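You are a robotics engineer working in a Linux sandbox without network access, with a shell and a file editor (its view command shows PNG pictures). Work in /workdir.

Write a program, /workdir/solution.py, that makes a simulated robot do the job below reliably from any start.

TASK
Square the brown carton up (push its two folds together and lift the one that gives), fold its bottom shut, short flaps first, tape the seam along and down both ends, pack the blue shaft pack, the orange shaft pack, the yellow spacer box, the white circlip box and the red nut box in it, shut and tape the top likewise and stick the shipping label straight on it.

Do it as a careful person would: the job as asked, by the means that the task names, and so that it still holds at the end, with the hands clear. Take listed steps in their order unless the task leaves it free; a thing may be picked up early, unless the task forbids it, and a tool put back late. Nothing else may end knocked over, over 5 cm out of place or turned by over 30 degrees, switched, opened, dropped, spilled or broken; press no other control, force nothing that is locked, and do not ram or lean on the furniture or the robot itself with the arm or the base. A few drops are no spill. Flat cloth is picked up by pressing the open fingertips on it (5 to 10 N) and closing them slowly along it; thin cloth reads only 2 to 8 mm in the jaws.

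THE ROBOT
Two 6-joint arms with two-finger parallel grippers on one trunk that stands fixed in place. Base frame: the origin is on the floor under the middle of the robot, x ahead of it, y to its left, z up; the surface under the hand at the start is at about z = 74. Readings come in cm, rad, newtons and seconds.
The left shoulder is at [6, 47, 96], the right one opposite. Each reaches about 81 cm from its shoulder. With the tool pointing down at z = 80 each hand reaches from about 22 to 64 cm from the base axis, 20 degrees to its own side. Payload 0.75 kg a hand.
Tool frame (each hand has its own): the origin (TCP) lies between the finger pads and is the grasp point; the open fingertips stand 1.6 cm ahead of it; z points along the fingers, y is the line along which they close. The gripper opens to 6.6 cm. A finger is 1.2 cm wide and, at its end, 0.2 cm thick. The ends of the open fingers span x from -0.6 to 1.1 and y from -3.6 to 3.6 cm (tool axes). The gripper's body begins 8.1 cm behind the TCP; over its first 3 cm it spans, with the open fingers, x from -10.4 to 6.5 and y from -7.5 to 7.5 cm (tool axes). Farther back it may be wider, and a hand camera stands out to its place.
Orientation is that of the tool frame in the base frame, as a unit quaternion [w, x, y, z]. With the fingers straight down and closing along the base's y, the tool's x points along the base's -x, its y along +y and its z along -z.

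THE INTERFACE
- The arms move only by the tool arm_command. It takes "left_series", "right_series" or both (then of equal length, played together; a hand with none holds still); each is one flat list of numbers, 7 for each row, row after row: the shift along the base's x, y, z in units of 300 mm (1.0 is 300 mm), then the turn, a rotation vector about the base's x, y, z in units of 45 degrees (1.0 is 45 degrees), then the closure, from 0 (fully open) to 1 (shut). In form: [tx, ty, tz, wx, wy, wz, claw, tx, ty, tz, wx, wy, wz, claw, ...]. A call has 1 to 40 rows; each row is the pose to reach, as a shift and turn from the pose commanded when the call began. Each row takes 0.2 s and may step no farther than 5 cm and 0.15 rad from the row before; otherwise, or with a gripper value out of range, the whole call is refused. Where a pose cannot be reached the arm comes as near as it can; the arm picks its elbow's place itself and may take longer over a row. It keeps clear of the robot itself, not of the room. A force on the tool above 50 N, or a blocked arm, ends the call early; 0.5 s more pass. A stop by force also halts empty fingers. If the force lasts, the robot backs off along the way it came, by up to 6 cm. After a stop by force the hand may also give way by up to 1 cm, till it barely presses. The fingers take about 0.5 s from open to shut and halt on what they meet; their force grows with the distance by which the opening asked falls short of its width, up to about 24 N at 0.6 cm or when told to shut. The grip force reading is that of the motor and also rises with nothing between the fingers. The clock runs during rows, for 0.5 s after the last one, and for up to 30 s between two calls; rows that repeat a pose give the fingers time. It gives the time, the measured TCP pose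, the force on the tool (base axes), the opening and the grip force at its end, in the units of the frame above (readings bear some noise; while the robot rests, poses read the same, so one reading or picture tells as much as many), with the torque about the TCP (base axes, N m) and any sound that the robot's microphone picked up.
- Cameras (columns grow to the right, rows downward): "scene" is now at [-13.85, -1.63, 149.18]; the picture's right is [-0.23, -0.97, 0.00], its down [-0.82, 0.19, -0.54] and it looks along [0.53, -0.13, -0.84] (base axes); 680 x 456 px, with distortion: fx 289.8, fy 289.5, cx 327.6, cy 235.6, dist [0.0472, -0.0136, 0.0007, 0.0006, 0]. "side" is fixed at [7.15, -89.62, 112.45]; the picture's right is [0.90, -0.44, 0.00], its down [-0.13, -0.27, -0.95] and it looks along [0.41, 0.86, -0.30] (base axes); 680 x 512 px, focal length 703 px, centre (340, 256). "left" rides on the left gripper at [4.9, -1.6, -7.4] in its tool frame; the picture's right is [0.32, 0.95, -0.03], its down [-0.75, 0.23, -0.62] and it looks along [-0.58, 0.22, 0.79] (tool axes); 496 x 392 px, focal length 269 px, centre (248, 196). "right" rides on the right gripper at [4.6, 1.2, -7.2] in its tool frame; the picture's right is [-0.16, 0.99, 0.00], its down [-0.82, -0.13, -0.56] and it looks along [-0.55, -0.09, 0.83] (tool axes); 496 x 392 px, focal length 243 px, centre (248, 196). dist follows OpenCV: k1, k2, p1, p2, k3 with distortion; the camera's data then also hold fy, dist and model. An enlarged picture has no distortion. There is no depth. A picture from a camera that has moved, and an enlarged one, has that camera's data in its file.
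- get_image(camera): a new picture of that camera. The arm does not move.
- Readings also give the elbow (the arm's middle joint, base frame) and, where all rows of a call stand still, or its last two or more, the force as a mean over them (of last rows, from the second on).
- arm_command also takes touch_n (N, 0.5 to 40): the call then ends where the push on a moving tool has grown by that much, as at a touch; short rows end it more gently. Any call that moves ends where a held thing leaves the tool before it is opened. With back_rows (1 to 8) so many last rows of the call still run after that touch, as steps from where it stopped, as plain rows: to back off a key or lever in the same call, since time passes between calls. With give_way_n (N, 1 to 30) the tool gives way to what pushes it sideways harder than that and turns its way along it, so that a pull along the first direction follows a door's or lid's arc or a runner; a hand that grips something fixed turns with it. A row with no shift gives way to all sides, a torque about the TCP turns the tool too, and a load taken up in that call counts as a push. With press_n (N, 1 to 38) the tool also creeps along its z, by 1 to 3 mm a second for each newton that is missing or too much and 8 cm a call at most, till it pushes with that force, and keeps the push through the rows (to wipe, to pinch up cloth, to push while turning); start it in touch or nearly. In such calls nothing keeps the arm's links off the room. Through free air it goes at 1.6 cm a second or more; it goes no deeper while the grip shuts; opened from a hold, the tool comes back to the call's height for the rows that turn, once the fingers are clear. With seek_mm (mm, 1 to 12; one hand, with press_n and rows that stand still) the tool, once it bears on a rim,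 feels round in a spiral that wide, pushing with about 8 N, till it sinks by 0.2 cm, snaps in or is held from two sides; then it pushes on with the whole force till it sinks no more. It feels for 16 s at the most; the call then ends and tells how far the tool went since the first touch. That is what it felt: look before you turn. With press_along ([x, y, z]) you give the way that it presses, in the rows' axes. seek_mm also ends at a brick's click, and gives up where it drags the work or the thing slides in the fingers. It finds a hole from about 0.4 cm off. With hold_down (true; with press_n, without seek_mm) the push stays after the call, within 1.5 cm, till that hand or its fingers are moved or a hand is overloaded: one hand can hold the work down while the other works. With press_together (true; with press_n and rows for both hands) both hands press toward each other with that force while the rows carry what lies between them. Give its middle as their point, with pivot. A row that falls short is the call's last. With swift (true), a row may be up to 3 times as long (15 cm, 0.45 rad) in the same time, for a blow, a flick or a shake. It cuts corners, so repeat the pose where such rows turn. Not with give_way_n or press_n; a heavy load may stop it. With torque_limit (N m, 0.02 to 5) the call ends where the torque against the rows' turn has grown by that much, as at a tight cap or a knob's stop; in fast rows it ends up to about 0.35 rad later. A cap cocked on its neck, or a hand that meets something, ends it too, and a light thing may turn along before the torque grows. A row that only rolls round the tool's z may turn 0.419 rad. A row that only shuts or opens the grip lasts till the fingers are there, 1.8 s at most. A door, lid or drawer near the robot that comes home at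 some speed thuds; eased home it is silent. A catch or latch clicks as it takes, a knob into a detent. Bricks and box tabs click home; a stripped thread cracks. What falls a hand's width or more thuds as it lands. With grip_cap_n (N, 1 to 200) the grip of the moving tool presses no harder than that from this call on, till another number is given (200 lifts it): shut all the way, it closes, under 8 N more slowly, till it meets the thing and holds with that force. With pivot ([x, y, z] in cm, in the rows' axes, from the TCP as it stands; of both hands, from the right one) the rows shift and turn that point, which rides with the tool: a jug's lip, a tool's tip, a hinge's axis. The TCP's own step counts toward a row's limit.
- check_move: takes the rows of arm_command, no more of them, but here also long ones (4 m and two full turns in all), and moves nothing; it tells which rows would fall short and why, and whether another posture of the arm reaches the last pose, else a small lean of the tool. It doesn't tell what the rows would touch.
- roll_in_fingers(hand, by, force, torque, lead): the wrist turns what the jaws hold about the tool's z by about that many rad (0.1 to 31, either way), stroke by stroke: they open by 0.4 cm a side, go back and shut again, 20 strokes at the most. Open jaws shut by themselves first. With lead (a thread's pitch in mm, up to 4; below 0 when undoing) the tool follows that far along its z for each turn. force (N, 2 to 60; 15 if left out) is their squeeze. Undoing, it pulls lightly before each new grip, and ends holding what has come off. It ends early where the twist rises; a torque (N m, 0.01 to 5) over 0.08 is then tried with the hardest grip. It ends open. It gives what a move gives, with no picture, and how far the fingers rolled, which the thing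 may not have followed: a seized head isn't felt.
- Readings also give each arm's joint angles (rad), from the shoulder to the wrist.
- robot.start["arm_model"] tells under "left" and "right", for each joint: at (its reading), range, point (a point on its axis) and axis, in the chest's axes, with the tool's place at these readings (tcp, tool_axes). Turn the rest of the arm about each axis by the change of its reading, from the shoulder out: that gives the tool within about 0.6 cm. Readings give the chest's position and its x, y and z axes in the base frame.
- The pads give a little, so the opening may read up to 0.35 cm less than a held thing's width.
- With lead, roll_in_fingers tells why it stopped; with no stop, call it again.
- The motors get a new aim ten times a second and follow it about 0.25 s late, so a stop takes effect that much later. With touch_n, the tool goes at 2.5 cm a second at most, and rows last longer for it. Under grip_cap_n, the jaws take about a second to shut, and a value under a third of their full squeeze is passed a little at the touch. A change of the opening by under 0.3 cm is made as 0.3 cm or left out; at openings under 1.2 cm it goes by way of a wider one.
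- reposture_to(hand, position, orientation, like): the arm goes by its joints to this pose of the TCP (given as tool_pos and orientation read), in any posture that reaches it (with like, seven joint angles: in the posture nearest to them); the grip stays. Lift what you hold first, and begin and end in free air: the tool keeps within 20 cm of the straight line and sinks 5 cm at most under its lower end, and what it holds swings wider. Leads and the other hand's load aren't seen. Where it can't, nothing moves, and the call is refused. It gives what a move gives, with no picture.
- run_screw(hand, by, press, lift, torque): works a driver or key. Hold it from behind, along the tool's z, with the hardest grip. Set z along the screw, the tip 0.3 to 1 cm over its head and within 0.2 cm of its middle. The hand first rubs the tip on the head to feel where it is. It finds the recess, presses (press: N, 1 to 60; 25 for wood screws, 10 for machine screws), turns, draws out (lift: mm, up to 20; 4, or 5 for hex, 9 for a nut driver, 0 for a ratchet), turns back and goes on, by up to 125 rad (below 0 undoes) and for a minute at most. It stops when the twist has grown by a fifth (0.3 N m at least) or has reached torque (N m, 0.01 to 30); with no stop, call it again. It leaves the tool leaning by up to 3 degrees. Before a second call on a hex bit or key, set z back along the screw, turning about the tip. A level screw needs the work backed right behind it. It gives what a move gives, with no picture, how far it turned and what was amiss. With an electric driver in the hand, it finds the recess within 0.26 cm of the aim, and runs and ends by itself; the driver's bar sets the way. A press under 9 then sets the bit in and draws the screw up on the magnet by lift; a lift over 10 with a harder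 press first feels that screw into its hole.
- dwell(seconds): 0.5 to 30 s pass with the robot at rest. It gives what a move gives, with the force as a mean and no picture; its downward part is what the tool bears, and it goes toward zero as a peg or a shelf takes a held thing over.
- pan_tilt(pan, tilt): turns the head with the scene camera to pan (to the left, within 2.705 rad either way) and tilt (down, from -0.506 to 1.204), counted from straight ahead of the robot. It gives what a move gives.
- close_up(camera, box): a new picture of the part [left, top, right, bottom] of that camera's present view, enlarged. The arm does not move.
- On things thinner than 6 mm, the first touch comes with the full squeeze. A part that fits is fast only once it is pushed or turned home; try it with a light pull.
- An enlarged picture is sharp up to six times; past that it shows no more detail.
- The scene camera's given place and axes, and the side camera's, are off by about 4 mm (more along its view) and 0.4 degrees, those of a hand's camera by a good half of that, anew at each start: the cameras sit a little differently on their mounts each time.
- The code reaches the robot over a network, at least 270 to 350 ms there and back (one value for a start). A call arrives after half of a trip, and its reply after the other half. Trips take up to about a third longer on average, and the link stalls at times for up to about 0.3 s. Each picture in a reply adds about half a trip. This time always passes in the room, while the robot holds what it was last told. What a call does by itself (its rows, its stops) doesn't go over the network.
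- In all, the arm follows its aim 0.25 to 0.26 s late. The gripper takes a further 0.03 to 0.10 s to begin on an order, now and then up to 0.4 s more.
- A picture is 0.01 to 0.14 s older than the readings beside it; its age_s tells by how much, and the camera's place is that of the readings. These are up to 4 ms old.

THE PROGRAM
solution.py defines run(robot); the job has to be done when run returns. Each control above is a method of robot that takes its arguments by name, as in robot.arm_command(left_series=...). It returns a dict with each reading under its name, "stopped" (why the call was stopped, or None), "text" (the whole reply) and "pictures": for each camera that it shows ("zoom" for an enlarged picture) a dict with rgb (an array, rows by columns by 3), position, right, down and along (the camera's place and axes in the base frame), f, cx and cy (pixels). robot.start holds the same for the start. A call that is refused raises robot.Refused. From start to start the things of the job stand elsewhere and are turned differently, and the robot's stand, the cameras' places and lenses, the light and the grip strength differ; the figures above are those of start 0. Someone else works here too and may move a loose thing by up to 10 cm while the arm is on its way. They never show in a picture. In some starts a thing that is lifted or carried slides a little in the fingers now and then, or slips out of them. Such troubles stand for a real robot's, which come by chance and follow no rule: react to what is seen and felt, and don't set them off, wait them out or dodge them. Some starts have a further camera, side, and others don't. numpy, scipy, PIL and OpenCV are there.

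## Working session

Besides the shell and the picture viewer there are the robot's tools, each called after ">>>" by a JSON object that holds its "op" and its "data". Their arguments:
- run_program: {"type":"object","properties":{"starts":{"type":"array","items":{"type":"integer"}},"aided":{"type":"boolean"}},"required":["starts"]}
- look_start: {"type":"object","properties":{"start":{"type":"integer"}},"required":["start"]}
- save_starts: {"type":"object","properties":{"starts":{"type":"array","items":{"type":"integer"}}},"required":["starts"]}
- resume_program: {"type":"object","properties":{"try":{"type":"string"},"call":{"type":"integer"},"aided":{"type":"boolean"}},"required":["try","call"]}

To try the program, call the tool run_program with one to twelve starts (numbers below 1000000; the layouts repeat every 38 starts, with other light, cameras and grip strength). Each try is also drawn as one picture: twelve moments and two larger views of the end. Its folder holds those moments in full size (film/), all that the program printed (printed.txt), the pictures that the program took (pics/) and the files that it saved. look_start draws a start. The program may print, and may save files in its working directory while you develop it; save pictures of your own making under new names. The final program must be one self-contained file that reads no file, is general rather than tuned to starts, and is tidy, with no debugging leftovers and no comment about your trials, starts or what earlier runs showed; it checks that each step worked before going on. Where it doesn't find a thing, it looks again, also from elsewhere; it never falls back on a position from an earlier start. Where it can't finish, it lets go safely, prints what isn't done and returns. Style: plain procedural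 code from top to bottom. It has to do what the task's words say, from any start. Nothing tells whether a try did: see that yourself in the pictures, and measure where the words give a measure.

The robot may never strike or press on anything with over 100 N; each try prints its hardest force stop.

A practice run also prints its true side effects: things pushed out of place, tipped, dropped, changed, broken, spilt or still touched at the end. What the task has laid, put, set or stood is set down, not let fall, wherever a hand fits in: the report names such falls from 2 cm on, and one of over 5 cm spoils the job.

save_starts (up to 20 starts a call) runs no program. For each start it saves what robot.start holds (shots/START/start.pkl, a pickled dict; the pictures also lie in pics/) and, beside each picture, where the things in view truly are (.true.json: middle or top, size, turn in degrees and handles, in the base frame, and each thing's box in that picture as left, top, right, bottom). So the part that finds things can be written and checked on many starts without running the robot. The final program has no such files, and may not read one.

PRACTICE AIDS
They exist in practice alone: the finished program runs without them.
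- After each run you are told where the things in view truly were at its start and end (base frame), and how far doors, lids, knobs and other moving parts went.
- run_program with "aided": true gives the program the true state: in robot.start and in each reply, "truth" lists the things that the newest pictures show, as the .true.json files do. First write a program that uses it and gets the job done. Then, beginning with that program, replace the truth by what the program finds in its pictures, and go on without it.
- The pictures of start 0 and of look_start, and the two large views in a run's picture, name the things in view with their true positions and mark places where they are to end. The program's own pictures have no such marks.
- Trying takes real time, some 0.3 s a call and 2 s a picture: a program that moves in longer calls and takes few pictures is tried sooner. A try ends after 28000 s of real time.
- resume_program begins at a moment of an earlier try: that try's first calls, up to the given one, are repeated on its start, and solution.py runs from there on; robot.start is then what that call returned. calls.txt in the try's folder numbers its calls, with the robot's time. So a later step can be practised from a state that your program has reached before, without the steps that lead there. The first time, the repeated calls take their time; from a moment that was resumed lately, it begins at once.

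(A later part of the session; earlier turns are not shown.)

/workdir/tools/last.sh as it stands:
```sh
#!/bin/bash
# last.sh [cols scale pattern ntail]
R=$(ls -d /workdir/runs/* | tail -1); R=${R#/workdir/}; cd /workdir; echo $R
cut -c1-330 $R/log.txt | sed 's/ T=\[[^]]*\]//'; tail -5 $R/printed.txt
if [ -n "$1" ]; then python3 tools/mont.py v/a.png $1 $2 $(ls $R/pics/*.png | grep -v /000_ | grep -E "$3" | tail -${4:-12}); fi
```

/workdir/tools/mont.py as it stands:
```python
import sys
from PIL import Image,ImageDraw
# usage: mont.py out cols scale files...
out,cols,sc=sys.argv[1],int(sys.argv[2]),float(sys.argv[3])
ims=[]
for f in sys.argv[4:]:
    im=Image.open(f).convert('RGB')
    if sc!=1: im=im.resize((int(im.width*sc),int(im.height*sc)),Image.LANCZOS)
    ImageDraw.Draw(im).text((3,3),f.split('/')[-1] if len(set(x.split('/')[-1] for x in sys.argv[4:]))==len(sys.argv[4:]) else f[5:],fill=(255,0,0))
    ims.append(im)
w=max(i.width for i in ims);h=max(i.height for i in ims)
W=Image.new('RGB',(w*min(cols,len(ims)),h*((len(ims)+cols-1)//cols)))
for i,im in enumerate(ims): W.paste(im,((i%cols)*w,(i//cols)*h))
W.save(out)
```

>>> {"op": "run_program", "data": {"starts": [20], "aided": true}}

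```text
start 20: the program ran to its end; ended at 67 s after 38 calls; force stops 0; side effects: none; picture: runs/012_start20/film.png
truly, at the start (base frame, cm): brown carton middle [44.3, -0.7, 74.1], turned -92.0 degrees; blue shaft pack middle [64.3, -24.6, 75.1], turned -84.0 degrees; brown carton inside top [39.8, -0.5, 82.2], turned -92.0 degrees; orange shaft pack middle [63.7, 7.4, 75.1], turned -90.0 degrees; yellow spacer box middle [42.9, 37.6, 75.4], turned 138.0 degrees; white circlip box middle [30.3, 18.5, 75.4], turned 103.0 degrees; red nut box middle [43.8, 28.4, 75.4], turned 12.0 degrees; shipping label middle [54.1, 31.2, 81.2], turned -89.0 degrees; brown carton left bottom flap middle [35.8, 5.2, 74.7], turned to 0.0 degrees (shut 90.0, open 0.0); label feeder middle [56.7, 31.2, 77.4], turned -89.0 degrees; brown carton left wall middle [44.5, 4.8, 74.7], turned to 2.0 degrees (shut 90.0, open 0.0); brown carton front bottom flap middle [35.2, -0.3, 74.1], turned to 0.0 degrees (shut 90.0, open 0.0); brown carton back bottom flap middle [34.6, -16.3, 75.0], turned to 0.0 degrees (shut 90.0, open 0.0); brown carton left top flap middle [53.2, 4.5, 74.7], turned to 0.0 degrees (shut 90.0, open 0.0); brown carton back wall middle [43.7, -16.6, 75.0], turned to 178.0 degrees (shut 90.0, open 0.0); brown carton front top flap middle [53.4, -1.0, 74.1], turned to 0.0 degrees (shut 90.0, open 0.0)
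truly, at the end (base frame, cm): brown carton middle [44.2, -3.5, 74.1], turned -93.0 degrees; blue shaft pack middle [64.3, -24.6, 75.1], turned -84.0 degrees; brown carton inside top [39.7, -3.3, 82.2], turned -93.0 degrees; orange shaft pack middle [63.7, 7.4, 75.1], turned -90.0 degrees; yellow spacer box middle [42.9, 37.6, 75.4], turned 138.0 degrees; white circlip box middle [30.3, 18.5, 75.4], turned 103.0 degrees; red nut box middle [43.8, 28.4, 75.4], turned 12.0 degrees; shipping label middle [54.1, 31.2, 81.2], turned -89.0 degrees; brown carton back wall middle [43.4, -19.5, 75.0], turned to 178.0 degrees (shut 90.0, open 0.0); brown carton back top flap middle [52.5, -19.9, 75.0], turned to 0.0 degrees (shut 90.0, open 0.0); brown carton back bottom flap middle [34.3, -19.0, 75.0], turned to 0.0 degrees (shut 90.0, open 0.0); brown carton right bottom flap middle [34.4, -24.6, 74.3], turned to -0.0 degrees (shut 90.0, open 0.0); label feeder middle [56.7, 31.2, 77.4], turned -89.0 degrees; brown carton front top flap middle [53.3, -3.9, 74.1], turned to 0.0 degrees (shut 90.0, open 0.0); brown carton front bottom flap middle [35.0, -3.1, 74.1], turned to 0.0 degrees (shut 90.0, open 0.0); brown carton left wall middle [44.4, 2.0, 74.7], turned to 2.0 degrees (shut 90.0, open 0.0)
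truly, parts that move: brown carton left bottom flap turns from 90 (shut) to 0 (open) degrees: 0 at the start, 0 to 0 on the way, 0 at the end; brown carton left wall turns from 90 (shut) to 0 (open) degrees: 2 at the start, 2 to 2 on the way, 2 at the end; brown carton front bottom flap turns from 90 (shut) to 0 (open) degrees: 0 at the start, 0 to 0 on the way, 0 at the end; brown carton back bottom flap turns from 90 (shut) to 0 (open) degrees: 0 at the start, 0 to 0 on the way, 0 at the end; brown carton left top flap turns from 90 (shut) to 0 (open) degrees: 0 at the start, 0 to 0 on the way, 0 at the end; brown carton back wall turns from 90 (shut) to 0 (open) degrees: 178 at the start, 178 to 178 on the way, 178 at the end; brown carton front top flap turns from 90 (shut) to 0 (open) degrees: 0 at the start, 0 to 0 on the way, 0 at the end; brown carton back top flap turns from 90 (shut) to 0 (open) degrees: 0 at the start, 0 to 0 on the way, 0 at the end
```

```bash
cd /workdir; tools/last.sh 4 0.5 side 8
```

```text
runs/012_start20
6  l p=[44.81 15.36 75.83] dp=[-0.05  0.12  0.62] dR=[-0.2  0.1 -0. ] F=[-16.1  12.8  20.5] w=6.57 g=0.0
6  r p=[ 43.5  -32.58  75.32] dp=[ 0.06 -0.09  0.33] dR=[ 0.1 -0.2  0.2] F=[-17.   -4.7  17.2] w=0.0 g=23.4
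[ 0.47 15.11  0.62] [ -1.02 -31.07   0.04]
7 up l p=[44.75 15.42 75.88] dp=[-0.11  0.18 -0.1 ] dR=[0.4 0.3 0.3] F=[ 1.9 -1.1 -5.1] w=6.6 g=0.1
7 up r p=[ 43.59 -32.64  76.51] dp=[ 0.15 -0.15  0.09] dR=[-0.3  0.  -0.3] F=[ 7.9  0.5 -5.7] w=0.0 g=22.9
8 push l p=[45.18 14.37 76.19] dp=[0.37 0.33 0.21] dR=[ 0.2 -0.4  0.3] F=[-9.9 11.7  8.6] w=6.57 g=0.0
8 push r p=[ 43.94 -30.91  76.66] dp=[ 0.43 -0.42  0.24] dR=[-0.2 -0.5 -0.7] F=[-10.2  -8.2   9.4] w=0.0 g=24.3
9  carton [44.5, -1.0, 74.1] -93.0 0  {'backB': 0.0, 'backT': 0.0, 'backwall': 178.0, 'frontB': 0.0, 'leftB': 0.0, 'leftT': 0.0, 'leftwall': 2.0}
CKPT 9  t= 13.5
10 push l p=[45.11 13.55 76.23] dp=[0.31 0.01 0.25] dR=[-0.  -0.3  0.1] F=[-8.2  6.3  5.8] w=6.6 g=0.0
10 push r p=[ 43.75 -29.98  77.37] dp=[0.22 0.01 0.15] dR=[-0.1 -0.5  0.1] F=[ 0.4 -0.4 -6.3] w=0.0 g=23.5
11  carton [44.4, -1.8, 74.1] -93.0 0  {'backB': 0.0, 'backT': 0.0, 'backwall': 178.0, 'frontB': 0.0, 'leftB': 0.0, 'leftT': 0.0, 'leftwall': 2.0}
12 push l p=[45.08 13.09 76.25] dp=[0.3  0.05 0.27] dR=[ 0.  -0.3 -0. ] F=[-8.4  7.6  5.6] w=6.6 g=0.2
12 push r p=[ 43.62 -29.51  77.63] dp=[ 0.08 -0.02  0.11] dR=[-0.2 -0.3  0.1] F=[-2.6 -0.8 -5.7] w=0.0 g=23.3
13  carton [44.3, -2.2, 74.1] -93.0 0  {'backB': 0.0, 'backT': 0.0, 'backwall': 178.0, 'frontB': 0.0, 'leftB': 0.0, 'leftT': 0.0, 'leftwall': 2.0}
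14 push l p=[45.1  12.53 76.23] dp=[ 0.34 -0.01  0.25] dR=[-0.1 -0.4  0. ] F=[-9.   7.7  6.7] w=6.59 g=0.0
14 push r p=[ 43.63 -29.01  77.91] dp=[ 0.07 -0.02  0.09] dR=[-0.2 -0.3  0.1] F=[-1.5 -0.7 -5.9] w=0.0 g=23.2
15  carton [44.3, -2.8, 74.1] -93.0 0  {'backB': 0.0, 'backT': 0.0, 'backwall': 178.0, 'frontB': 0.0, 'frontT': 0.0, 'leftB': 0.0, 'leftT': 0.0, 'leftwall': 2.0}
16 push l p=[45.06 12.12 76.23] dp=[0.32 0.08 0.25] dR=[-0.1 -0.4  0.1] F=[-8.3  7.2  8.2] w=6.6 g=0.1
16 push r p=[ 43.63 -28.55  78.18] dp=[ 0.05 -0.06  0.06] dR=[-0.2 -0.3  0.1] F=[-2.8  0.4 -6.8] w=0.0 g=23.6
17  carton [44.3, -3.2, 74.1] -93.0 0  {'backB': 0.0, 'backT': 0.0, 'backwall': 178.0, 'frontB': 0.0, 'frontT': 0.0, 'leftB': 0.0, 'leftT': 0.0, 'leftwall': 2.0}
18 push l p=[45.02 11.63 76.24] dp=[0.29 0.09 0.26] dR=[-0.1 -0.4  0.1] F=[-7.8  7.8  7.6] w=6.6 g=0.1
18 push r p=[ 43.67 -28.07  78.49] dp=[ 0.07 -0.08  0.07] dR=[-0.3 -0.3  0.1] F=[-2.9 -1.2 -5.9] w=0.0 g=23.0
CKPT 20  t= 23.6
21 30 l p=[44.69 12.73 76.14] dp=[-0.09 -0.31  0.16] dR=[-0.5  0.1  0.3] F=[ 8.6 -8.7 -4. ] w=6.6 g=0.1
21 30 r p=[ 43.55 -28.59  83.19] dp=[-0.03 -0.1  -0.13] dR=[-0.4 -0.1  0.1] F=[ 5.9  1.  -5.6] w=0.0 g=23.1
22  carton [44.2, -3.5, 74.1] -93.0 0  {'backB': 0.0, 'backT': 0.0, 'backwall': 178.0, 'frontB': 0.0, 'leftB': 0.0, 'leftT': 0.0, 'leftwall': 2.0, 'rightB': -0.0}
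23 80 l p=[44.69 12.73 76.14] dp=[-0.09 -0.31  0.16] dR=[-0.5  0.1  0.3] F=[ 9.4 -8.3 -3.3] w=6.6 g=0.0
23 80 r p=[ 43.92 -18.13  90.57] dp=[-0.02 -0.07 -0.26] dR=[-0.5  0.  -0.2] F=[-9.2 -5.1  2.1] w=0.0 g=23.1
24  carton [44.2, -3.5, 74.1] -93.0 0  {'backB': 0.0, 'backT': 0.0, 'backwall': 178.0, 'frontB': 0.0, 'frontT': 0.0, 'leftB': 0.0, 'leftT': 0.0, 'leftwall': 2.0}
CKPT 24  t= 33.2
26  carton [44.2, -3.5, 74.1] -93.0 0  {'backB': 0.0, 'backT': 0.0, 'backwall': 178.0, 'frontB': 0.0, 'frontT': 0.0, 'leftwall': 2.0, 'rightB': -0.0}
27 100 r p=[ 44.13 -12.81  90.64] dp=[ 0.   -0.02 -0.19] dR=[-0.2  0.2 -0.1] F=[-8.7 -5.9  1. ] w=0.0 g=23.1
28  carton [44.2, -3.5, 74.1] -93.0 0  {'backB': 0.0, 'backT': 0.0, 'backwall': 178.0, 'frontB': 0.0, 'frontT': 0.0, 'leftT': 0.0, 'leftwall': 2.0, 'rightB': -0.0}
CKPT 28  t= 40.3
29 120 r p=[44.27 -7.81 88.72] dp=[-0.03  0.02 -0.24] dR=[-0.   0.5 -0.3] F=[-8.6 -6.3  1.1] w=0.0 g=23.5
30  carton [44.2, -3.5, 74.1] -93.0 0  {'backB': 0.0, 'backT': 0.0, 'backwall': 178.0, 'frontB': 0.0, 'frontT': 0.0, 'leftB': 0.0, 'leftT': 0.0, 'leftwall': 2.0}
CKPT 30  t= 43.4
31 140 r p=[44.4  -3.82 85.11] dp=[-0.04 -0.03 -0.35] dR=[-0.   0.3 -0.3] F=[-7.9 -6.8  3. ] w=0.0 g=23.4
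32  carton [44.2, -3.5, 74.1] -93.0 0  {'backB': 0.0, 'backT': 0.0, 'backwall': 178.0, 'frontB': 0.0, 'frontT': 0.0, 'leftB': 0.0, 'leftT': 0.0, 'leftwall': 2.0}
CKPT 32  t= 46.6
34  carton [44.2, -3.5, 74.1] -93.0 0  {'backB': 0.0, 'backT': 0.0, 'backwall': 178.0, 'frontB': 0.0, 'frontT': 0.0, 'leftB': 0.0, 'leftT': 0.0, 'leftwall': 2.0}
36  carton [44.2, -3.5, 74.1] -93.0 0  {'backB': 0.0, 'backT': 0.0, 'backwall': 178.0, 'frontB': 0.0, 'frontT': 0.0, 'leftwall': 2.0, 'rightB': -0.0}
38  carton [44.2, -3.5, 74.1] -93.0 0  {'backB': 0.0, 'backT': 0.0, 'backwall': 178.0, 'frontB': 0.0, 'frontT': 0.0, 'leftwall': 2.0, 'rightB': -0.0}
CKPT 38  t= 66.2
```

View /workdir/v/a.png

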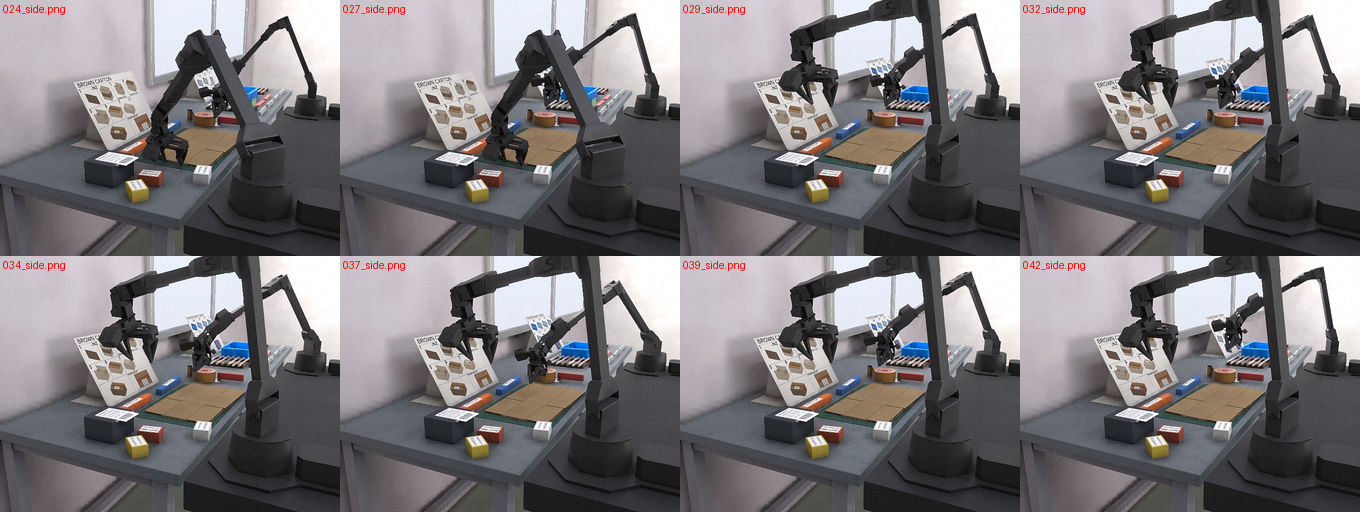

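```bash
cd /workdir && cat src/lib0.py && cat exp/e9.py && cat exp/e2.py
```

```text
import numpy as np, json, time, pickle, base64
import cv2, re
from scipy.spatial.transform import Rotation as Rot
np.set_printoptions(precision=2, suppress=True, linewidth=200)
HANDS = ("left", "right")
S = {}
G = {}
X, Y, Z = np.eye(3)
def unit(v):
    v = np.asarray(v, float); return v / np.linalg.norm(v)
def rot(axis, deg): return Rot.from_rotvec(unit(axis) * np.radians(deg)).as_matrix()
def rotvec(R): return Rot.from_matrix(R).as_rotvec()
def from_quat(q): return Rot.from_quat([q[1], q[2], q[3], q[0]]).as_matrix()
def to_quat(R):
    q = Rot.from_matrix(R).as_quat(); return [float(q[3]), float(q[0]), float(q[1]), float(q[2])]
def tool(z, x=None, y=None):
    z = unit(z)
    if x is None: x = unit(np.cross(y, z))
    else: x = unit(np.asarray(x, float) - z * (z @ x))
    return np.column_stack([x, np.cross(z, x), z])
DOWN = tool(-Z, x=-X)
def call(name, **kw):
    r = getattr(G['robot'], name)(**kw)
    S['n'] += 1
    if 'left_tool_pos' in r: S['read'] = {k: v for k, v in r.items() if k not in ('pictures', 'truth')}
    for t in r.get('truth', []) or []: S['truth'][t['name']] = dict(t, n=S['n'])
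    return r
def pose(h):
    r = S['read']; return np.array(r[h + '_tool_pos'], float), from_quat(r[h + '_orientation'])
def force(h): return np.array(S['read'][h + '_wrist_force'])
def width(h): return S['read'][h + '_width']
def begin(robot):
    G['robot'] = robot
    if STATE:
        S.update(pickle.loads(base64.b64decode(STATE)))
        for t in robot.start.get('truth', []) or []: S['truth'][t['name']] = dict(t, n=S['n'])
        return
    r = robot.start
    S.update(n=0, truth={}, model=r['arm_model'], chest=np.array(r['chest position']))
    S['read'] = {k: v for k, v in r.items() if k not in ('pictures', 'truth')}
    for t in r.get('truth', []) or []: S['truth'][t['name']] = dict(t, n=0)
    S['cmd'] = {h: pose(h) for h in HANDS}
    S['claw'] = {h: 0.0 for h in HANDS}; S['way'] = {h: np.zeros(6) for h in HANDS}; S['trim'] = {h: np.zeros(6) for h in HANDS}
    for h in HANDS:
        p = pose(h)[0] + Z; call('reposture_to', hand=h, position=list(p), orientation=to_quat(DOWN)); S['cmd'][h] = (p, DOWN)
    S['want'] = dict(S['cmd'])
def ckpt(name=''):
    pickle.dump(S, open(f"state_{S['n']}.pkl", 'wb')); print('CKPT', S['n'], name, 't=', S['read']['clock'])
def interp(a, b, t):
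    return a[0] + (b[0] - a[0]) * t, Rot.from_rotvec(rotvec(b[1] @ a[1].T) * t).as_matrix() @ a[1]
def lag(h, q, way):
    out = np.sin(q[1] + KINK)
    up = np.array([3.5, 31 + 15 * out, 15, 5, 6, 4]); down = np.array([-3.5, 1, -4, -5, -4, -6])
    return ((up + down) / 2 + way * (down - up) / 2) / 1000 + S['trim'][h]
def play(paths, **kw):
    n = len(next(iter(paths.values())))
    rows = {}
    for h, path in paths.items():
        q = ik_near(h, *S['want'][h], joints(h)); way = S['way'][h]
        rows[h] = [(*S['cmd'][h], S['claw'][h], S['want'][h], way)]
        for k, (p, R, c) in enumerate(path):
            q1 = ik_near(h, p, R, q)
            if q1 is None or margin(q1) < 0.02: raise RuntimeError(f'unreachable {h} row {k}/{n} {p} {q1} from {q}')
            way = np.clip(way + (q1 - q) / 0.003, -1, 1); q = q1
            rows[h].append((*fk(h, q - lag(h, q, way)), c, (p, R), way))
    full = {h: [] for h in paths}
    for k in range(n):
        m = max(int(max(np.linalg.norm(r[k + 1][0] - r[k][0]) / 4.9, np.linalg.norm(rotvec(r[k + 1][1] @ r[k][1].T)) / 0.145)) + 1 for r in rows.values())
        for h, r in rows.items(): full[h] += [(*interp(r[k], r[k + 1], i / m), *r[k + 1][2:]) for i in range(1, m + 1)]
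    n = len(next(iter(full.values()))); i = 0
    while i < n:
        m = 40
        for h, path in full.items():
            far = [k for k, row in enumerate(path[i:i + 40]) if np.linalg.norm(rotvec(row[1] @ S['cmd'][h][1].T)) > 2.9]
            m = min([m] + far)
        args = {h + '_series': [float(v) for p, R, c, *_ in path[i:i + m] for v in (*((p - S['cmd'][h][0]) / 30), *(rotvec(R @ S['cmd'][h][1].T) / (np.pi / 4)), c)] for h, path in full.items()}
        r = call('arm_command', **args, **kw)
        extra = [l for l in r['text'].split('\n') if not l.startswith(('clock', 'left_', 'right_', 'chest', 'head', 'left joints', 'right joints', 'stops so far'))]
        if extra or r['stopped']: print('  !', S['n'], extra)
        for h, path in full.items():
            p, R, S['claw'][h], S['want'][h], S['way'][h] = path[i:i + m][-1]
            if r['stopped']:
                k = int((re.findall(r'in row (\d+)', r['stopped']) or [1])[0]) - 1; seg = [S['cmd'][h]] + path[i:i + m]; a, b = seg[k], seg[k + 1]; d = b[0] - a[0]
                t = (pose(h)[0] - a[0]) @ d / (d @ d) if d @ d > 1e-6 else 0
                p, R = (a[0] + d * t, interp(a, b, np.clip(t, 0, 1))[1]) if "row's line" in r['stopped'] else pose(h)
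                S['claw'][h], S['want'][h], S['way'][h] = b[2], (pose(h)[0], b[3][1]), b[4]
            S['cmd'][h] = (p, R)
            qc = ik_near(h, *S['cmd'][h], joints(h))
            if qc is not None: builtins.print(json.dumps([S['n'], h, list(qc), list(joints(h)), list(force(h)) + S['read'][h + '_wrist_torque'], bool(r['stopped'] or kw), list(S['way'][h])]), file=_jl, flush=True)
        if r['stopped'] and 'its limit' in r['stopped']: raise RuntimeError(r['stopped'])
        if 'out of reach' in r['text']: raise RuntimeError(r['text'][-300:])
        if r['stopped']: return r
        i += m
    return r
def go(step=3.0, turn=0.13, hold=0, opts=None, **goals):
    """goals: hand=[(p,R,claw)...] or a single one; None keeps."""
    goals = {h: g if isinstance(g, list) else [g] for h, g in goals.items()}
    cur = {h: (*S['want'][h], S['claw'][h]) for h in goals}
    paths = {h: [] for h in goals}
    for k in range(max(len(g) for g in goals.values())):
        nxt = {}
        for h, g in goals.items():
            w = (list(g[min(k, len(g) - 1)]) + [None, None])[:3]
            nxt[h] = tuple(cur[h][j] if w[j] is None else (np.asarray(w[j], float) if j < 2 else w[j]) for j in range(3))
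        n = max(1, *[int(np.ceil(max(np.linalg.norm(nxt[h][0] - cur[h][0]) / step, np.linalg.norm(rotvec(nxt[h][1] @ cur[h][1].T)) / turn))) for h in goals])
        for h in goals:
            paths[h] += [(*interp(cur[h], nxt[h], i / n), cur[h][2] + (nxt[h][2] - cur[h][2]) * i / n) for i in range(1, n + 1)]
        cur = nxt
    for h in goals: paths[h] += [paths[h][-1]] * hold
    return play(paths, **(opts or {}))
def show(tag='', hands=HANDS):
    for h in hands:
        p, R = pose(h); pc, Rc = S['want'][h]
        print(f"{S['n']} {tag} {h[0]} p={p} dp={p-pc} dR={np.degrees(rotvec(R@Rc.T)).round(1)} F={force(h)} T={np.array(S['read'][h+'_wrist_torque'])} w={width(h)} g={S['read'][h+'_finger_force']}")
def project(cam, p):
    d = np.asarray(p, float) - cam['position']
    x, y = (d @ cam['right']) / (d @ cam['along']), (d @ cam['down']) / (d @ cam['along'])
    if 'dist' in cam:
        k1, k2, p1, p2, k3 = cam['dist']; r2 = x * x + y * y; k = 1 + k1 * r2 + k2 * r2 ** 2 + k3 * r2 ** 3
        x, y = x * k + 2 * p1 * x * y + p2 * (r2 + 2 * x * x), y * k + p1 * (r2 + 2 * y * y) + 2 * p2 * x * y
    return np.stack([cam['cx'] + cam['f'] * x, cam['cy'] + cam.get('fy', cam['f']) * y], -1)
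def image(c):
    p = call('get_image', camera=c)['pictures'][c]
    S.setdefault('cams', {})[c] = {k: v for k, v in p.items() if k != 'rgb'}
    return p
def zoom(c, p, half):
    if c not in S.get('cams', {}): image(c)
    cam = S['cams'][c]; u, v = project(cam, p); r = half * cam['f'] / ((np.asarray(p) - cam['position']) @ cam['along'])
    W, H = {'scene': (680, 456), 'side': (680, 512)}.get(c, (496, 392))
    box = [int(max(0, u - r)), int(max(0, v - r * H / W)), int(min(W, u + r)), int(min(H, v + r * H / W))]
    return call('close_up', camera=c, box=box)['pictures']['zoom']
def angles(tag=''):
    T = S['truth']; c = T['brown carton']
    print(S['n'], tag, 'carton', c['centre'], c['yaw'], c['tilt'], '' if c['n'] == S['n'] else '(old)', {k[13:].replace(' flap', '').replace('bottom', 'B').replace('top', 'T').replace(' ', ''): t['now'] for k, t in sorted(T.items()) if 'now' in t and t['n'] == S['n']})
TIP = np.array([0.25, 0, 1.6])
def tip_at(p, R, claw=None): return (np.asarray(p, float) - R @ TIP, R, claw)
def tip(h):
    p, R = pose(h); return p + R @ TIP
import builtins, atexit
_log = open('log.txt', 'w'); _jl = open('joints.txt', 'w')
def print(*a):
    builtins.print(*a, file=_log); _log.flush()

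def kin(h):
    m = S['model'][h]; k = [0, 1, 3, 4, 5, 6]
    return (np.array(m['at'])[k], np.array(m['range'])[k], np.array(m['point'])[k] + S['chest'], np.array(m['axis'])[k], np.array(m['tcp']) + S['chest'], np.array(m['tool_axes']).T)
def joints(h): return np.array(S['read'][h + '_joint angles'])[[0, 1, 3, 4, 5, 6]]
def thing(n):
    t = S['truth'][n]; print(S['n'], n, {k: v for k, v in t.items() if k not in ('name', 'size')})

SIDE = {'left': -1.0, 'right': 1.0}
UPPER, FORE, WRIST, KINK = 30.59, 30.0, 19.97, 0.196
LIMITS = np.array([[-3.054, 3.054], [-1.815, 1.221], [0.035, 3.106], [-3.054, 3.054], [-1.832, 2.199], [-3.054, 3.054]])
def shoulder(h): return np.array([6.0, -47.0 * SIDE[h], 96.0])
def rz(a): return np.array([[np.cos(a), -np.sin(a), 0], [np.sin(a), np.cos(a), 0], [0, 0, 1]])
def ry(a): return np.array([[np.cos(a), 0, np.sin(a)], [0, 1, 0], [-np.sin(a), 0, np.cos(a)]])
def fk(h, q, links=False):
    s = SIDE[h]; A = rz(s * q[0]); B = A @ ry(q[1] + q[2])
    elbow = shoulder(h) + (A @ ry(q[1] + KINK))[:, 2] * UPPER
    wrist = elbow + B[:, 2] * FORE
    R = B @ rz(s * q[3]) @ ry(q[4]) @ rz(s * q[5])
    if links: return elbow, wrist, wrist + R[:, 2] * WRIST, R
    return wrist + R[:, 2] * WRIST, R
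def ik_all(h, p, R):
    s = SIDE[h]; d = np.asarray(p) - R[:, 2] * WRIST - shoulder(h); L = np.linalg.norm(d)
    if L > UPPER + FORE - 0.05: return []
    az = np.arctan2(d[1], d[0]); lean = np.arctan2(np.hypot(d[0], d[1]), d[2])
    a = np.arccos((UPPER ** 2 + L * L - FORE ** 2) / (2 * UPPER * L)); b = np.arccos((FORE ** 2 + L * L - UPPER ** 2) / (2 * FORE * L))
    q2 = lean - a - KINK; q3 = lean + b - q2
    M = (rz(az) @ ry(q2 + q3)).T @ R
    return [np.array([s * az, q2, q3, s * np.arctan2(f * M[1, 2], f * M[0, 2]), f * np.arccos(np.clip(M[2, 2], -1, 1)), s * np.arctan2(f * M[2, 1], -f * M[2, 0])]) for f in (1, -1)]
def margin(q): return min((q - LIMITS[:, 0]).min(), (LIMITS[:, 1] - q).min())
def ik_near(h, p, R, q0):
    sols = [q0 + (q - q0 + np.pi) % (2 * np.pi) - np.pi for q in ik_all(h, p, R)]
    return min(sols, key=lambda q: np.abs(q - q0).sum()) if sols else None
def goj(h, p, R, claw=None, flip=0, via=(), **kw):
    q0 = ik_near(h, *S['want'][h], joints(h)); q1 = ik_all(h, p, R)[flip]; print('goj', h, q0, q1)
    n = int(np.abs(q1 - q0).max() / 0.02) + 2
    way = []; last = S['want'][h]
    for i in range(1, n + 1):
        c = fk(h, q0 + (q1 - q0) * i / n)
        if i == n or np.linalg.norm(c[0] - last[0]) > 2 or np.linalg.norm(rotvec(c[1] @ last[1].T)) > 0.09: way.append((*c, claw)); last = c
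    return go(**{h: way}, step=4, turn=0.145, **kw)
def fine(h, p, n=2):
    for i in range(n):
        go(**{h: (S['want'][h][0] + (np.asarray(p) - pose(h)[0]),)}, hold=1)

def cs(deg): return np.cos(np.radians(deg)), np.sin(np.radians(deg))
def lean(d, deg):
    c, s = cs(deg); return -Z * c + unit(d) * s

def want(h): return S['want'][h][0]
def run(robot):
    begin(robot)
    call('pan_tilt',pan=-0.1,tilt=0.85); image('scene')
    c=S['truth']['brown carton']; C=np.array(c['centre']); C[2]-=0.2
    u=rot(Z,c['yaw'])@X; w=np.cross(Z,u)
    S.update(C=C,u=u,w=w)
    RL=tool(lean(u,27),x=u)
    def RR(t): return tool(lean(-u,t),x=-w)
    pl=C-15.0*u; pr=C+31*u
    go(left=[tip_at(pl+12*Z,RL),tip_at(pl+2*Z,RL)],right=[tip_at(pr+12*Z,RR(30),1),tip_at(pr+2*Z,RR(30))],step=3)
    go(left=tip_at(pl+0.0*Z,RL),right=tip_at(pr-0.3*Z,RR(30)),step=0.6); show(); print(tip('left')-C,tip('right')-C)
    zr=tip('right')[2]-C[2]; zl=tip('left')[2]-C[2]
    go(right=tip_at(pr+(zr+1.1)*Z,RR(30)),left=tip_at(pl+(zl+0.15)*Z,RL)); show('up')
    go(right=(want('right')-2*u,),left=(want('left')+1.2*u,),step=0.5); show('push')
    image('scene'); angles(); ckpt()
    go(right=(want('right')-0.5*u+0.8*Z,),left=(want('left')+0.5*u,),step=0.5); show('push')
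    for k in range(4):
        image('scene'); angles()
        if S['truth']['brown carton back wall']['now']<175: break
        go(right=(want('right')-0.5*u+0.3*Z,),left=(want('left')+0.5*u,),step=0.5); show('push')
    zoom('side',C+8*u,25)
    ckpt()
    H=C+13.5*u
    def arc(ph,r=15.2):
        c,s=cs(ph)
        return tip_at(H+u*(r*c)+Z*((r+0.5)*s+zr+0.4),RR(min(50,30+ph*0.5)))
    go(right=[arc(p) for p in (12,20,30)],left=(want('left')-0.5*k*u,),step=1); show('30'); image('side'); angles()
    go(right=[arc(p) for p in range(35,81,5)],step=1); show('80'); image('side'); angles()
    ckpt()
    go(left=[(want('left')+2*Z-3*u,),(want('left')+25*Z-18*u,)]); image('side'); angles()
    for top in (100,120,140):
        go(right=[arc(p) for p in range(top-15,top+1,5)],step=1); show(str(top),['right'])
        image('side'); angles()
        ckpt()
    go(right=[arc(p) for p in range(135,104,-5)],step=1); image('side'); angles()
    go(right=[(want('right')+0.6*Z+0.5*u,),(want('right')+5*Z+8*u,)],step=1); image('side'); angles()
    call('dwell',seconds=10); image('scene'); angles()
    ckpt()
def run(robot):
    begin(robot)
    c=S['truth']['brown carton']; C=np.array(c['centre']); C[2]-=0.2
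    u=rot(Z,c['yaw'])@X; w=np.cross(Z,u)
    S.update(C=C,u=u,w=w)
    call('pan_tilt',pan=-0.1,tilt=0.9)
    def RL(t): return tool(-Z*np.cos(np.radians(t))+u*np.sin(np.radians(t)),x=u)
    def RR(t): return tool(-Z*np.cos(np.radians(t))-u*np.sin(np.radians(t)),x=-u)
    pl=C-15.2*u; pr=C+31.5*u
    go(left=tip_at(pl+12*Z,RL(15)),right=tip_at(pr+12*Z,RR(15)),step=4); show()
    go(left=tip_at(pl+2*Z,RL(15)),right=tip_at(pr+2*Z,RR(15)),step=2); show()
    go(left=tip_at(pl-1*Z,RL(15)),step=0.3,opts=dict(touch_n=4)); show('touch',['left']); print(tip('left'))
    for k in range(8):
        go(right=tip_at(pr+(1.5-0.4*k)*Z,RR(15)),hold=2); show('down',['right']); print(tip('right'))
    image('side'); zoom('side',pr,8); zoom('side',pl,8); image('left'); image('right')
    ckpt()
    go(right=tip_at(pr+0.1*Z,RR(15)),hold=1)
    for k in range(5):
        go(right=tip_at(pr+0.1*Z-u*0.7*(k+1),RR(15)),step=0.4,hold=2); show('push'); 
    image('side'); angles()
    H=C+13.5*u-u*0.8
    for ph in (8,20,35,50,65,80,90):
        a=np.radians(ph); r=16-min(2,ph/30)
        go(right=tip_at(H+u*(16*np.cos(a)-0.8)+Z*r*np.sin(a),RR(min(55,15+ph*0.7))),left=tip_at(pl-0.3*Z,RL(np.clip(ph-35,15,55))),step=1); show(str(ph))
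        image('side'); angles()
    ckpt()
    go(right=(S['cmd']['right'][0]+u*8,),step=1)
    image('side'); angles()
    call('dwell',seconds=5);image('scene'); angles()
    ckpt()
```

```bash
cd /workdir && cat tools/mk.py tools/last.sh tools/dry.py && ls runs && cat shots/0/pics/*scene.true.json | head -150
```

```text
import sys,base64,glob
# mk.py exp.py [run call]
st=''
if len(sys.argv)>2:
    f=glob.glob(f'/workdir/runs/{sys.argv[2]}*/**/state_{sys.argv[3]}.pkl',recursive=True)[0]
    st=base64.b64encode(open(f,'rb').read()).decode()
open('/workdir/solution.py','w').write(open('/workdir/src/lib0.py').read()+f'\nSTATE={st!r}\n'+open(sys.argv[1]).read())
#!/bin/bash
# last.sh [cols scale pattern ntail]
R=$(ls -d /workdir/runs/* | tail -1); R=${R#/workdir/}; cd /workdir; echo $R
cut -c1-330 $R/log.txt | sed 's/ T=\[[^]]*\]//'; tail -5 $R/printed.txt
if [ -n "$1" ]; then python3 tools/mont.py v/a.png $1 $2 $(ls $R/pics/*.png | grep -v /000_ | grep -E "$3" | tail -${4:-12}); fi
# dry-run of solution.py with an ideal kinematic robot (reach checks only)
import sys,pickle,json,glob,os,numpy as np,importlib.util
os.makedirs('/tmp/dry',exist_ok=True); os.chdir('/tmp/dry')
sp=importlib.util.spec_from_file_location('sol','/workdir/solution.py');m=importlib.util.module_from_spec(sp);sp.loader.exec_module(m)
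s=int(sys.argv[1]); st=pickle.load(open(f'/workdir/shots/{s}/start.pkl','rb'))
st['truth']=[t for f in glob.glob(f'/workdir/shots/{s}/pics/*.true.json') for t in json.load(open(f))['things']]
class Rb:
    start=st
    def rd(s): return dict(m.S['read'],text='',stopped=None,pictures=dict(st['pictures'],zoom=st['pictures']['side']))
    def arm_command(s,**kw):
        r=s.rd()
        for h in m.HANDS:
            if h+'_series' in kw:
                p0,R0=m.S['cmd'][h];q=m.joints(h)
                for row in np.array(kw[h+'_series']).reshape(-1,7):
                    p=p0+row[:3]*30;R=m.Rot.from_rotvec(row[3:6]*np.pi/4).as_matrix()@R0;q=m.ik_near(h,p,R,q)
                r[h+'_tool_pos']=list(p);r[h+'_orientation']=m.to_quat(R);r[h+'_joint angles']=list(np.insert(q,2,0))
                if len(sys.argv)>2: print(m.S['n']+1,h,p,q)
        return r
    def __getattr__(s,n): return lambda **kw:s.rd()
m.run(Rb()); print('dry ok')
003_start0
004_start0
005_start0
006_start0
007_start0
008_start0
009_start20
010_start20
010_start3
011_start20
012_start20
{"time_s": 0.0, "things": [{"name": "brown carton", "centre": [36.7, -8.2, 74.2], "size": [27.0, 10.1, 0.4], "yaw": -94.0, "tilt": 0, "foot_top_z": [74.0, 74.4]}, {"name": "blue shaft pack", "centre": [55.3, -0.3, 75.2], "size": [24.6, 3.0, 2.8], "yaw": -95.0, "tilt": 0, "foot_top_z": [73.8, 76.6], "box": [238, 177, 312, 197]}, {"name": "brown carton inside", "top": [32.2, -7.9, 82.4], "size": [25.8, 14.8], "yaw": -94.0}, {"name": "orange shaft pack", "centre": [54.6, -30.7, 75.2], "size": [24.6, 3.0, 2.8], "yaw": -88.0, "tilt": 0, "foot_top_z": [73.8, 76.6], "box": [328, 161, 397, 186]}, {"name": "yellow spacer box", "centre": [45.1, 12.3, 75.6], "size": [7.5, 5.1, 3.5], "yaw": -37.0, "tilt": 0, "foot_top_z": [73.8, 77.3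], "box": [225, 203, 254, 232]}, {"name": "white circlip box", "centre": [31.0, 12.9, 75.6], "size": [7.5, 5.1, 3.5], "yaw": -176.0, "tilt": 0, "foot_top_z": [73.8, 77.3], "box": [229, 240, 254, 272]}, {"name": "red nut box", "centre": [32.3, 32.5, 75.6], "size": [7.5, 5.1, 3.5], "yaw": 102.0, "tilt": 0, "foot_top_z": [73.8, 77.3], "box": [151, 251, 188, 282]}, {"name": "shipping label", "centre": [48.8, 24.0, 81.3], "size": [7.6, 11.4, 0.0], "yaw": -94.0, "tilt": 0, "foot_top_z": [81.3, 81.4], "box": [178, 187, 208, 220]}, {"name": "brown carton left bottom flap", "centre": [28.3, -2.1, 74.9], "handles": [[24.9, -4.4, 75.0]], "moves": "turns", "axis": [-0.07, -1.0, 0.03], "pivot": [32.4, -2.4, 74.9], "now": 0.0, "shut_open": [90.0, 0.0], "box": [267, 239, 323, 271]}, {"name": "brown carton front bottom flap", "centre": [27.6, -7.5, 74.2], "handles": [[24.7, -2.9, 74.2]], "moves": "turns", "axis": [0.07, 1.0, 0.0], "pivot": [31.6, -7.8, 74.2], "now": 0.0, "shut_open": [90.0, 0.0], "box": [269, 241, 360, 273]}, {"name": "brown carton left wall", "centre": [37.1, -2.7, 74.9], "moves": "turns", "axis": [-1.0, 0.07, 0.0], "pivot": [36.5, -10.7, 75.0], "now": 2.0, "shut_open": [90.0, 0.0], "box": [265, 214, 319, 247]}, {"name": "label feeder", "centre": [51.3, 23.8, 77.6], "size": [12.0, 11.8, 7.5], "yaw": -94.0, "tilt": 0, "foot_top_z": [73.8, 81.3], "box": [172, 181, 223, 227]}, {"name": "brown carton back bottom flap", "centre": [26.4, -23.5, 75.2], "handles": [[22.8, -27.6, 75.2]], "moves": "turns", "axis": [-0.07, -1.0, 0.0], "pivot": [30.4, -23.8, 75.2], "now": 0.0, "shut_open": [90.0, 0.0], "box": [321, 227, 414, 263]}, {"name": "brown carton back wall", "centre": [35.5, -24.2, 75.2], "moves": "turns", "axis": [-1.0, 0.07, 0.0], "pivot": [34.5, -37.6, 75.0], "now": 178.0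, "shut_open": [90.0, 0.0], "box": [315, 202, 407, 240]}, {"name": "brown carton left top flap", "centre": [45.8, -3.4, 74.9], "handles": [[49.0, -3.6, 74.9]], "moves": "turns", "axis": [0.07, 1.0, -0.03], "pivot": [41.7, -3.1, 74.9], "now": 0.0, "shut_open": [90.0, 0.0], "box": [265, 194, 315, 221]}, {"name": "brown carton front top flap", "centre": [45.8, -8.9, 74.2], "handles": [[49.0, -9.1, 74.2]], "moves": "turns", "axis": [-0.07, -1.0, 0.0], "pivot": [41.7, -8.6, 74.2], "now": 0.0, "shut_open": [90.0, 0.0], "box": [266, 195, 316, 213]}]}
```

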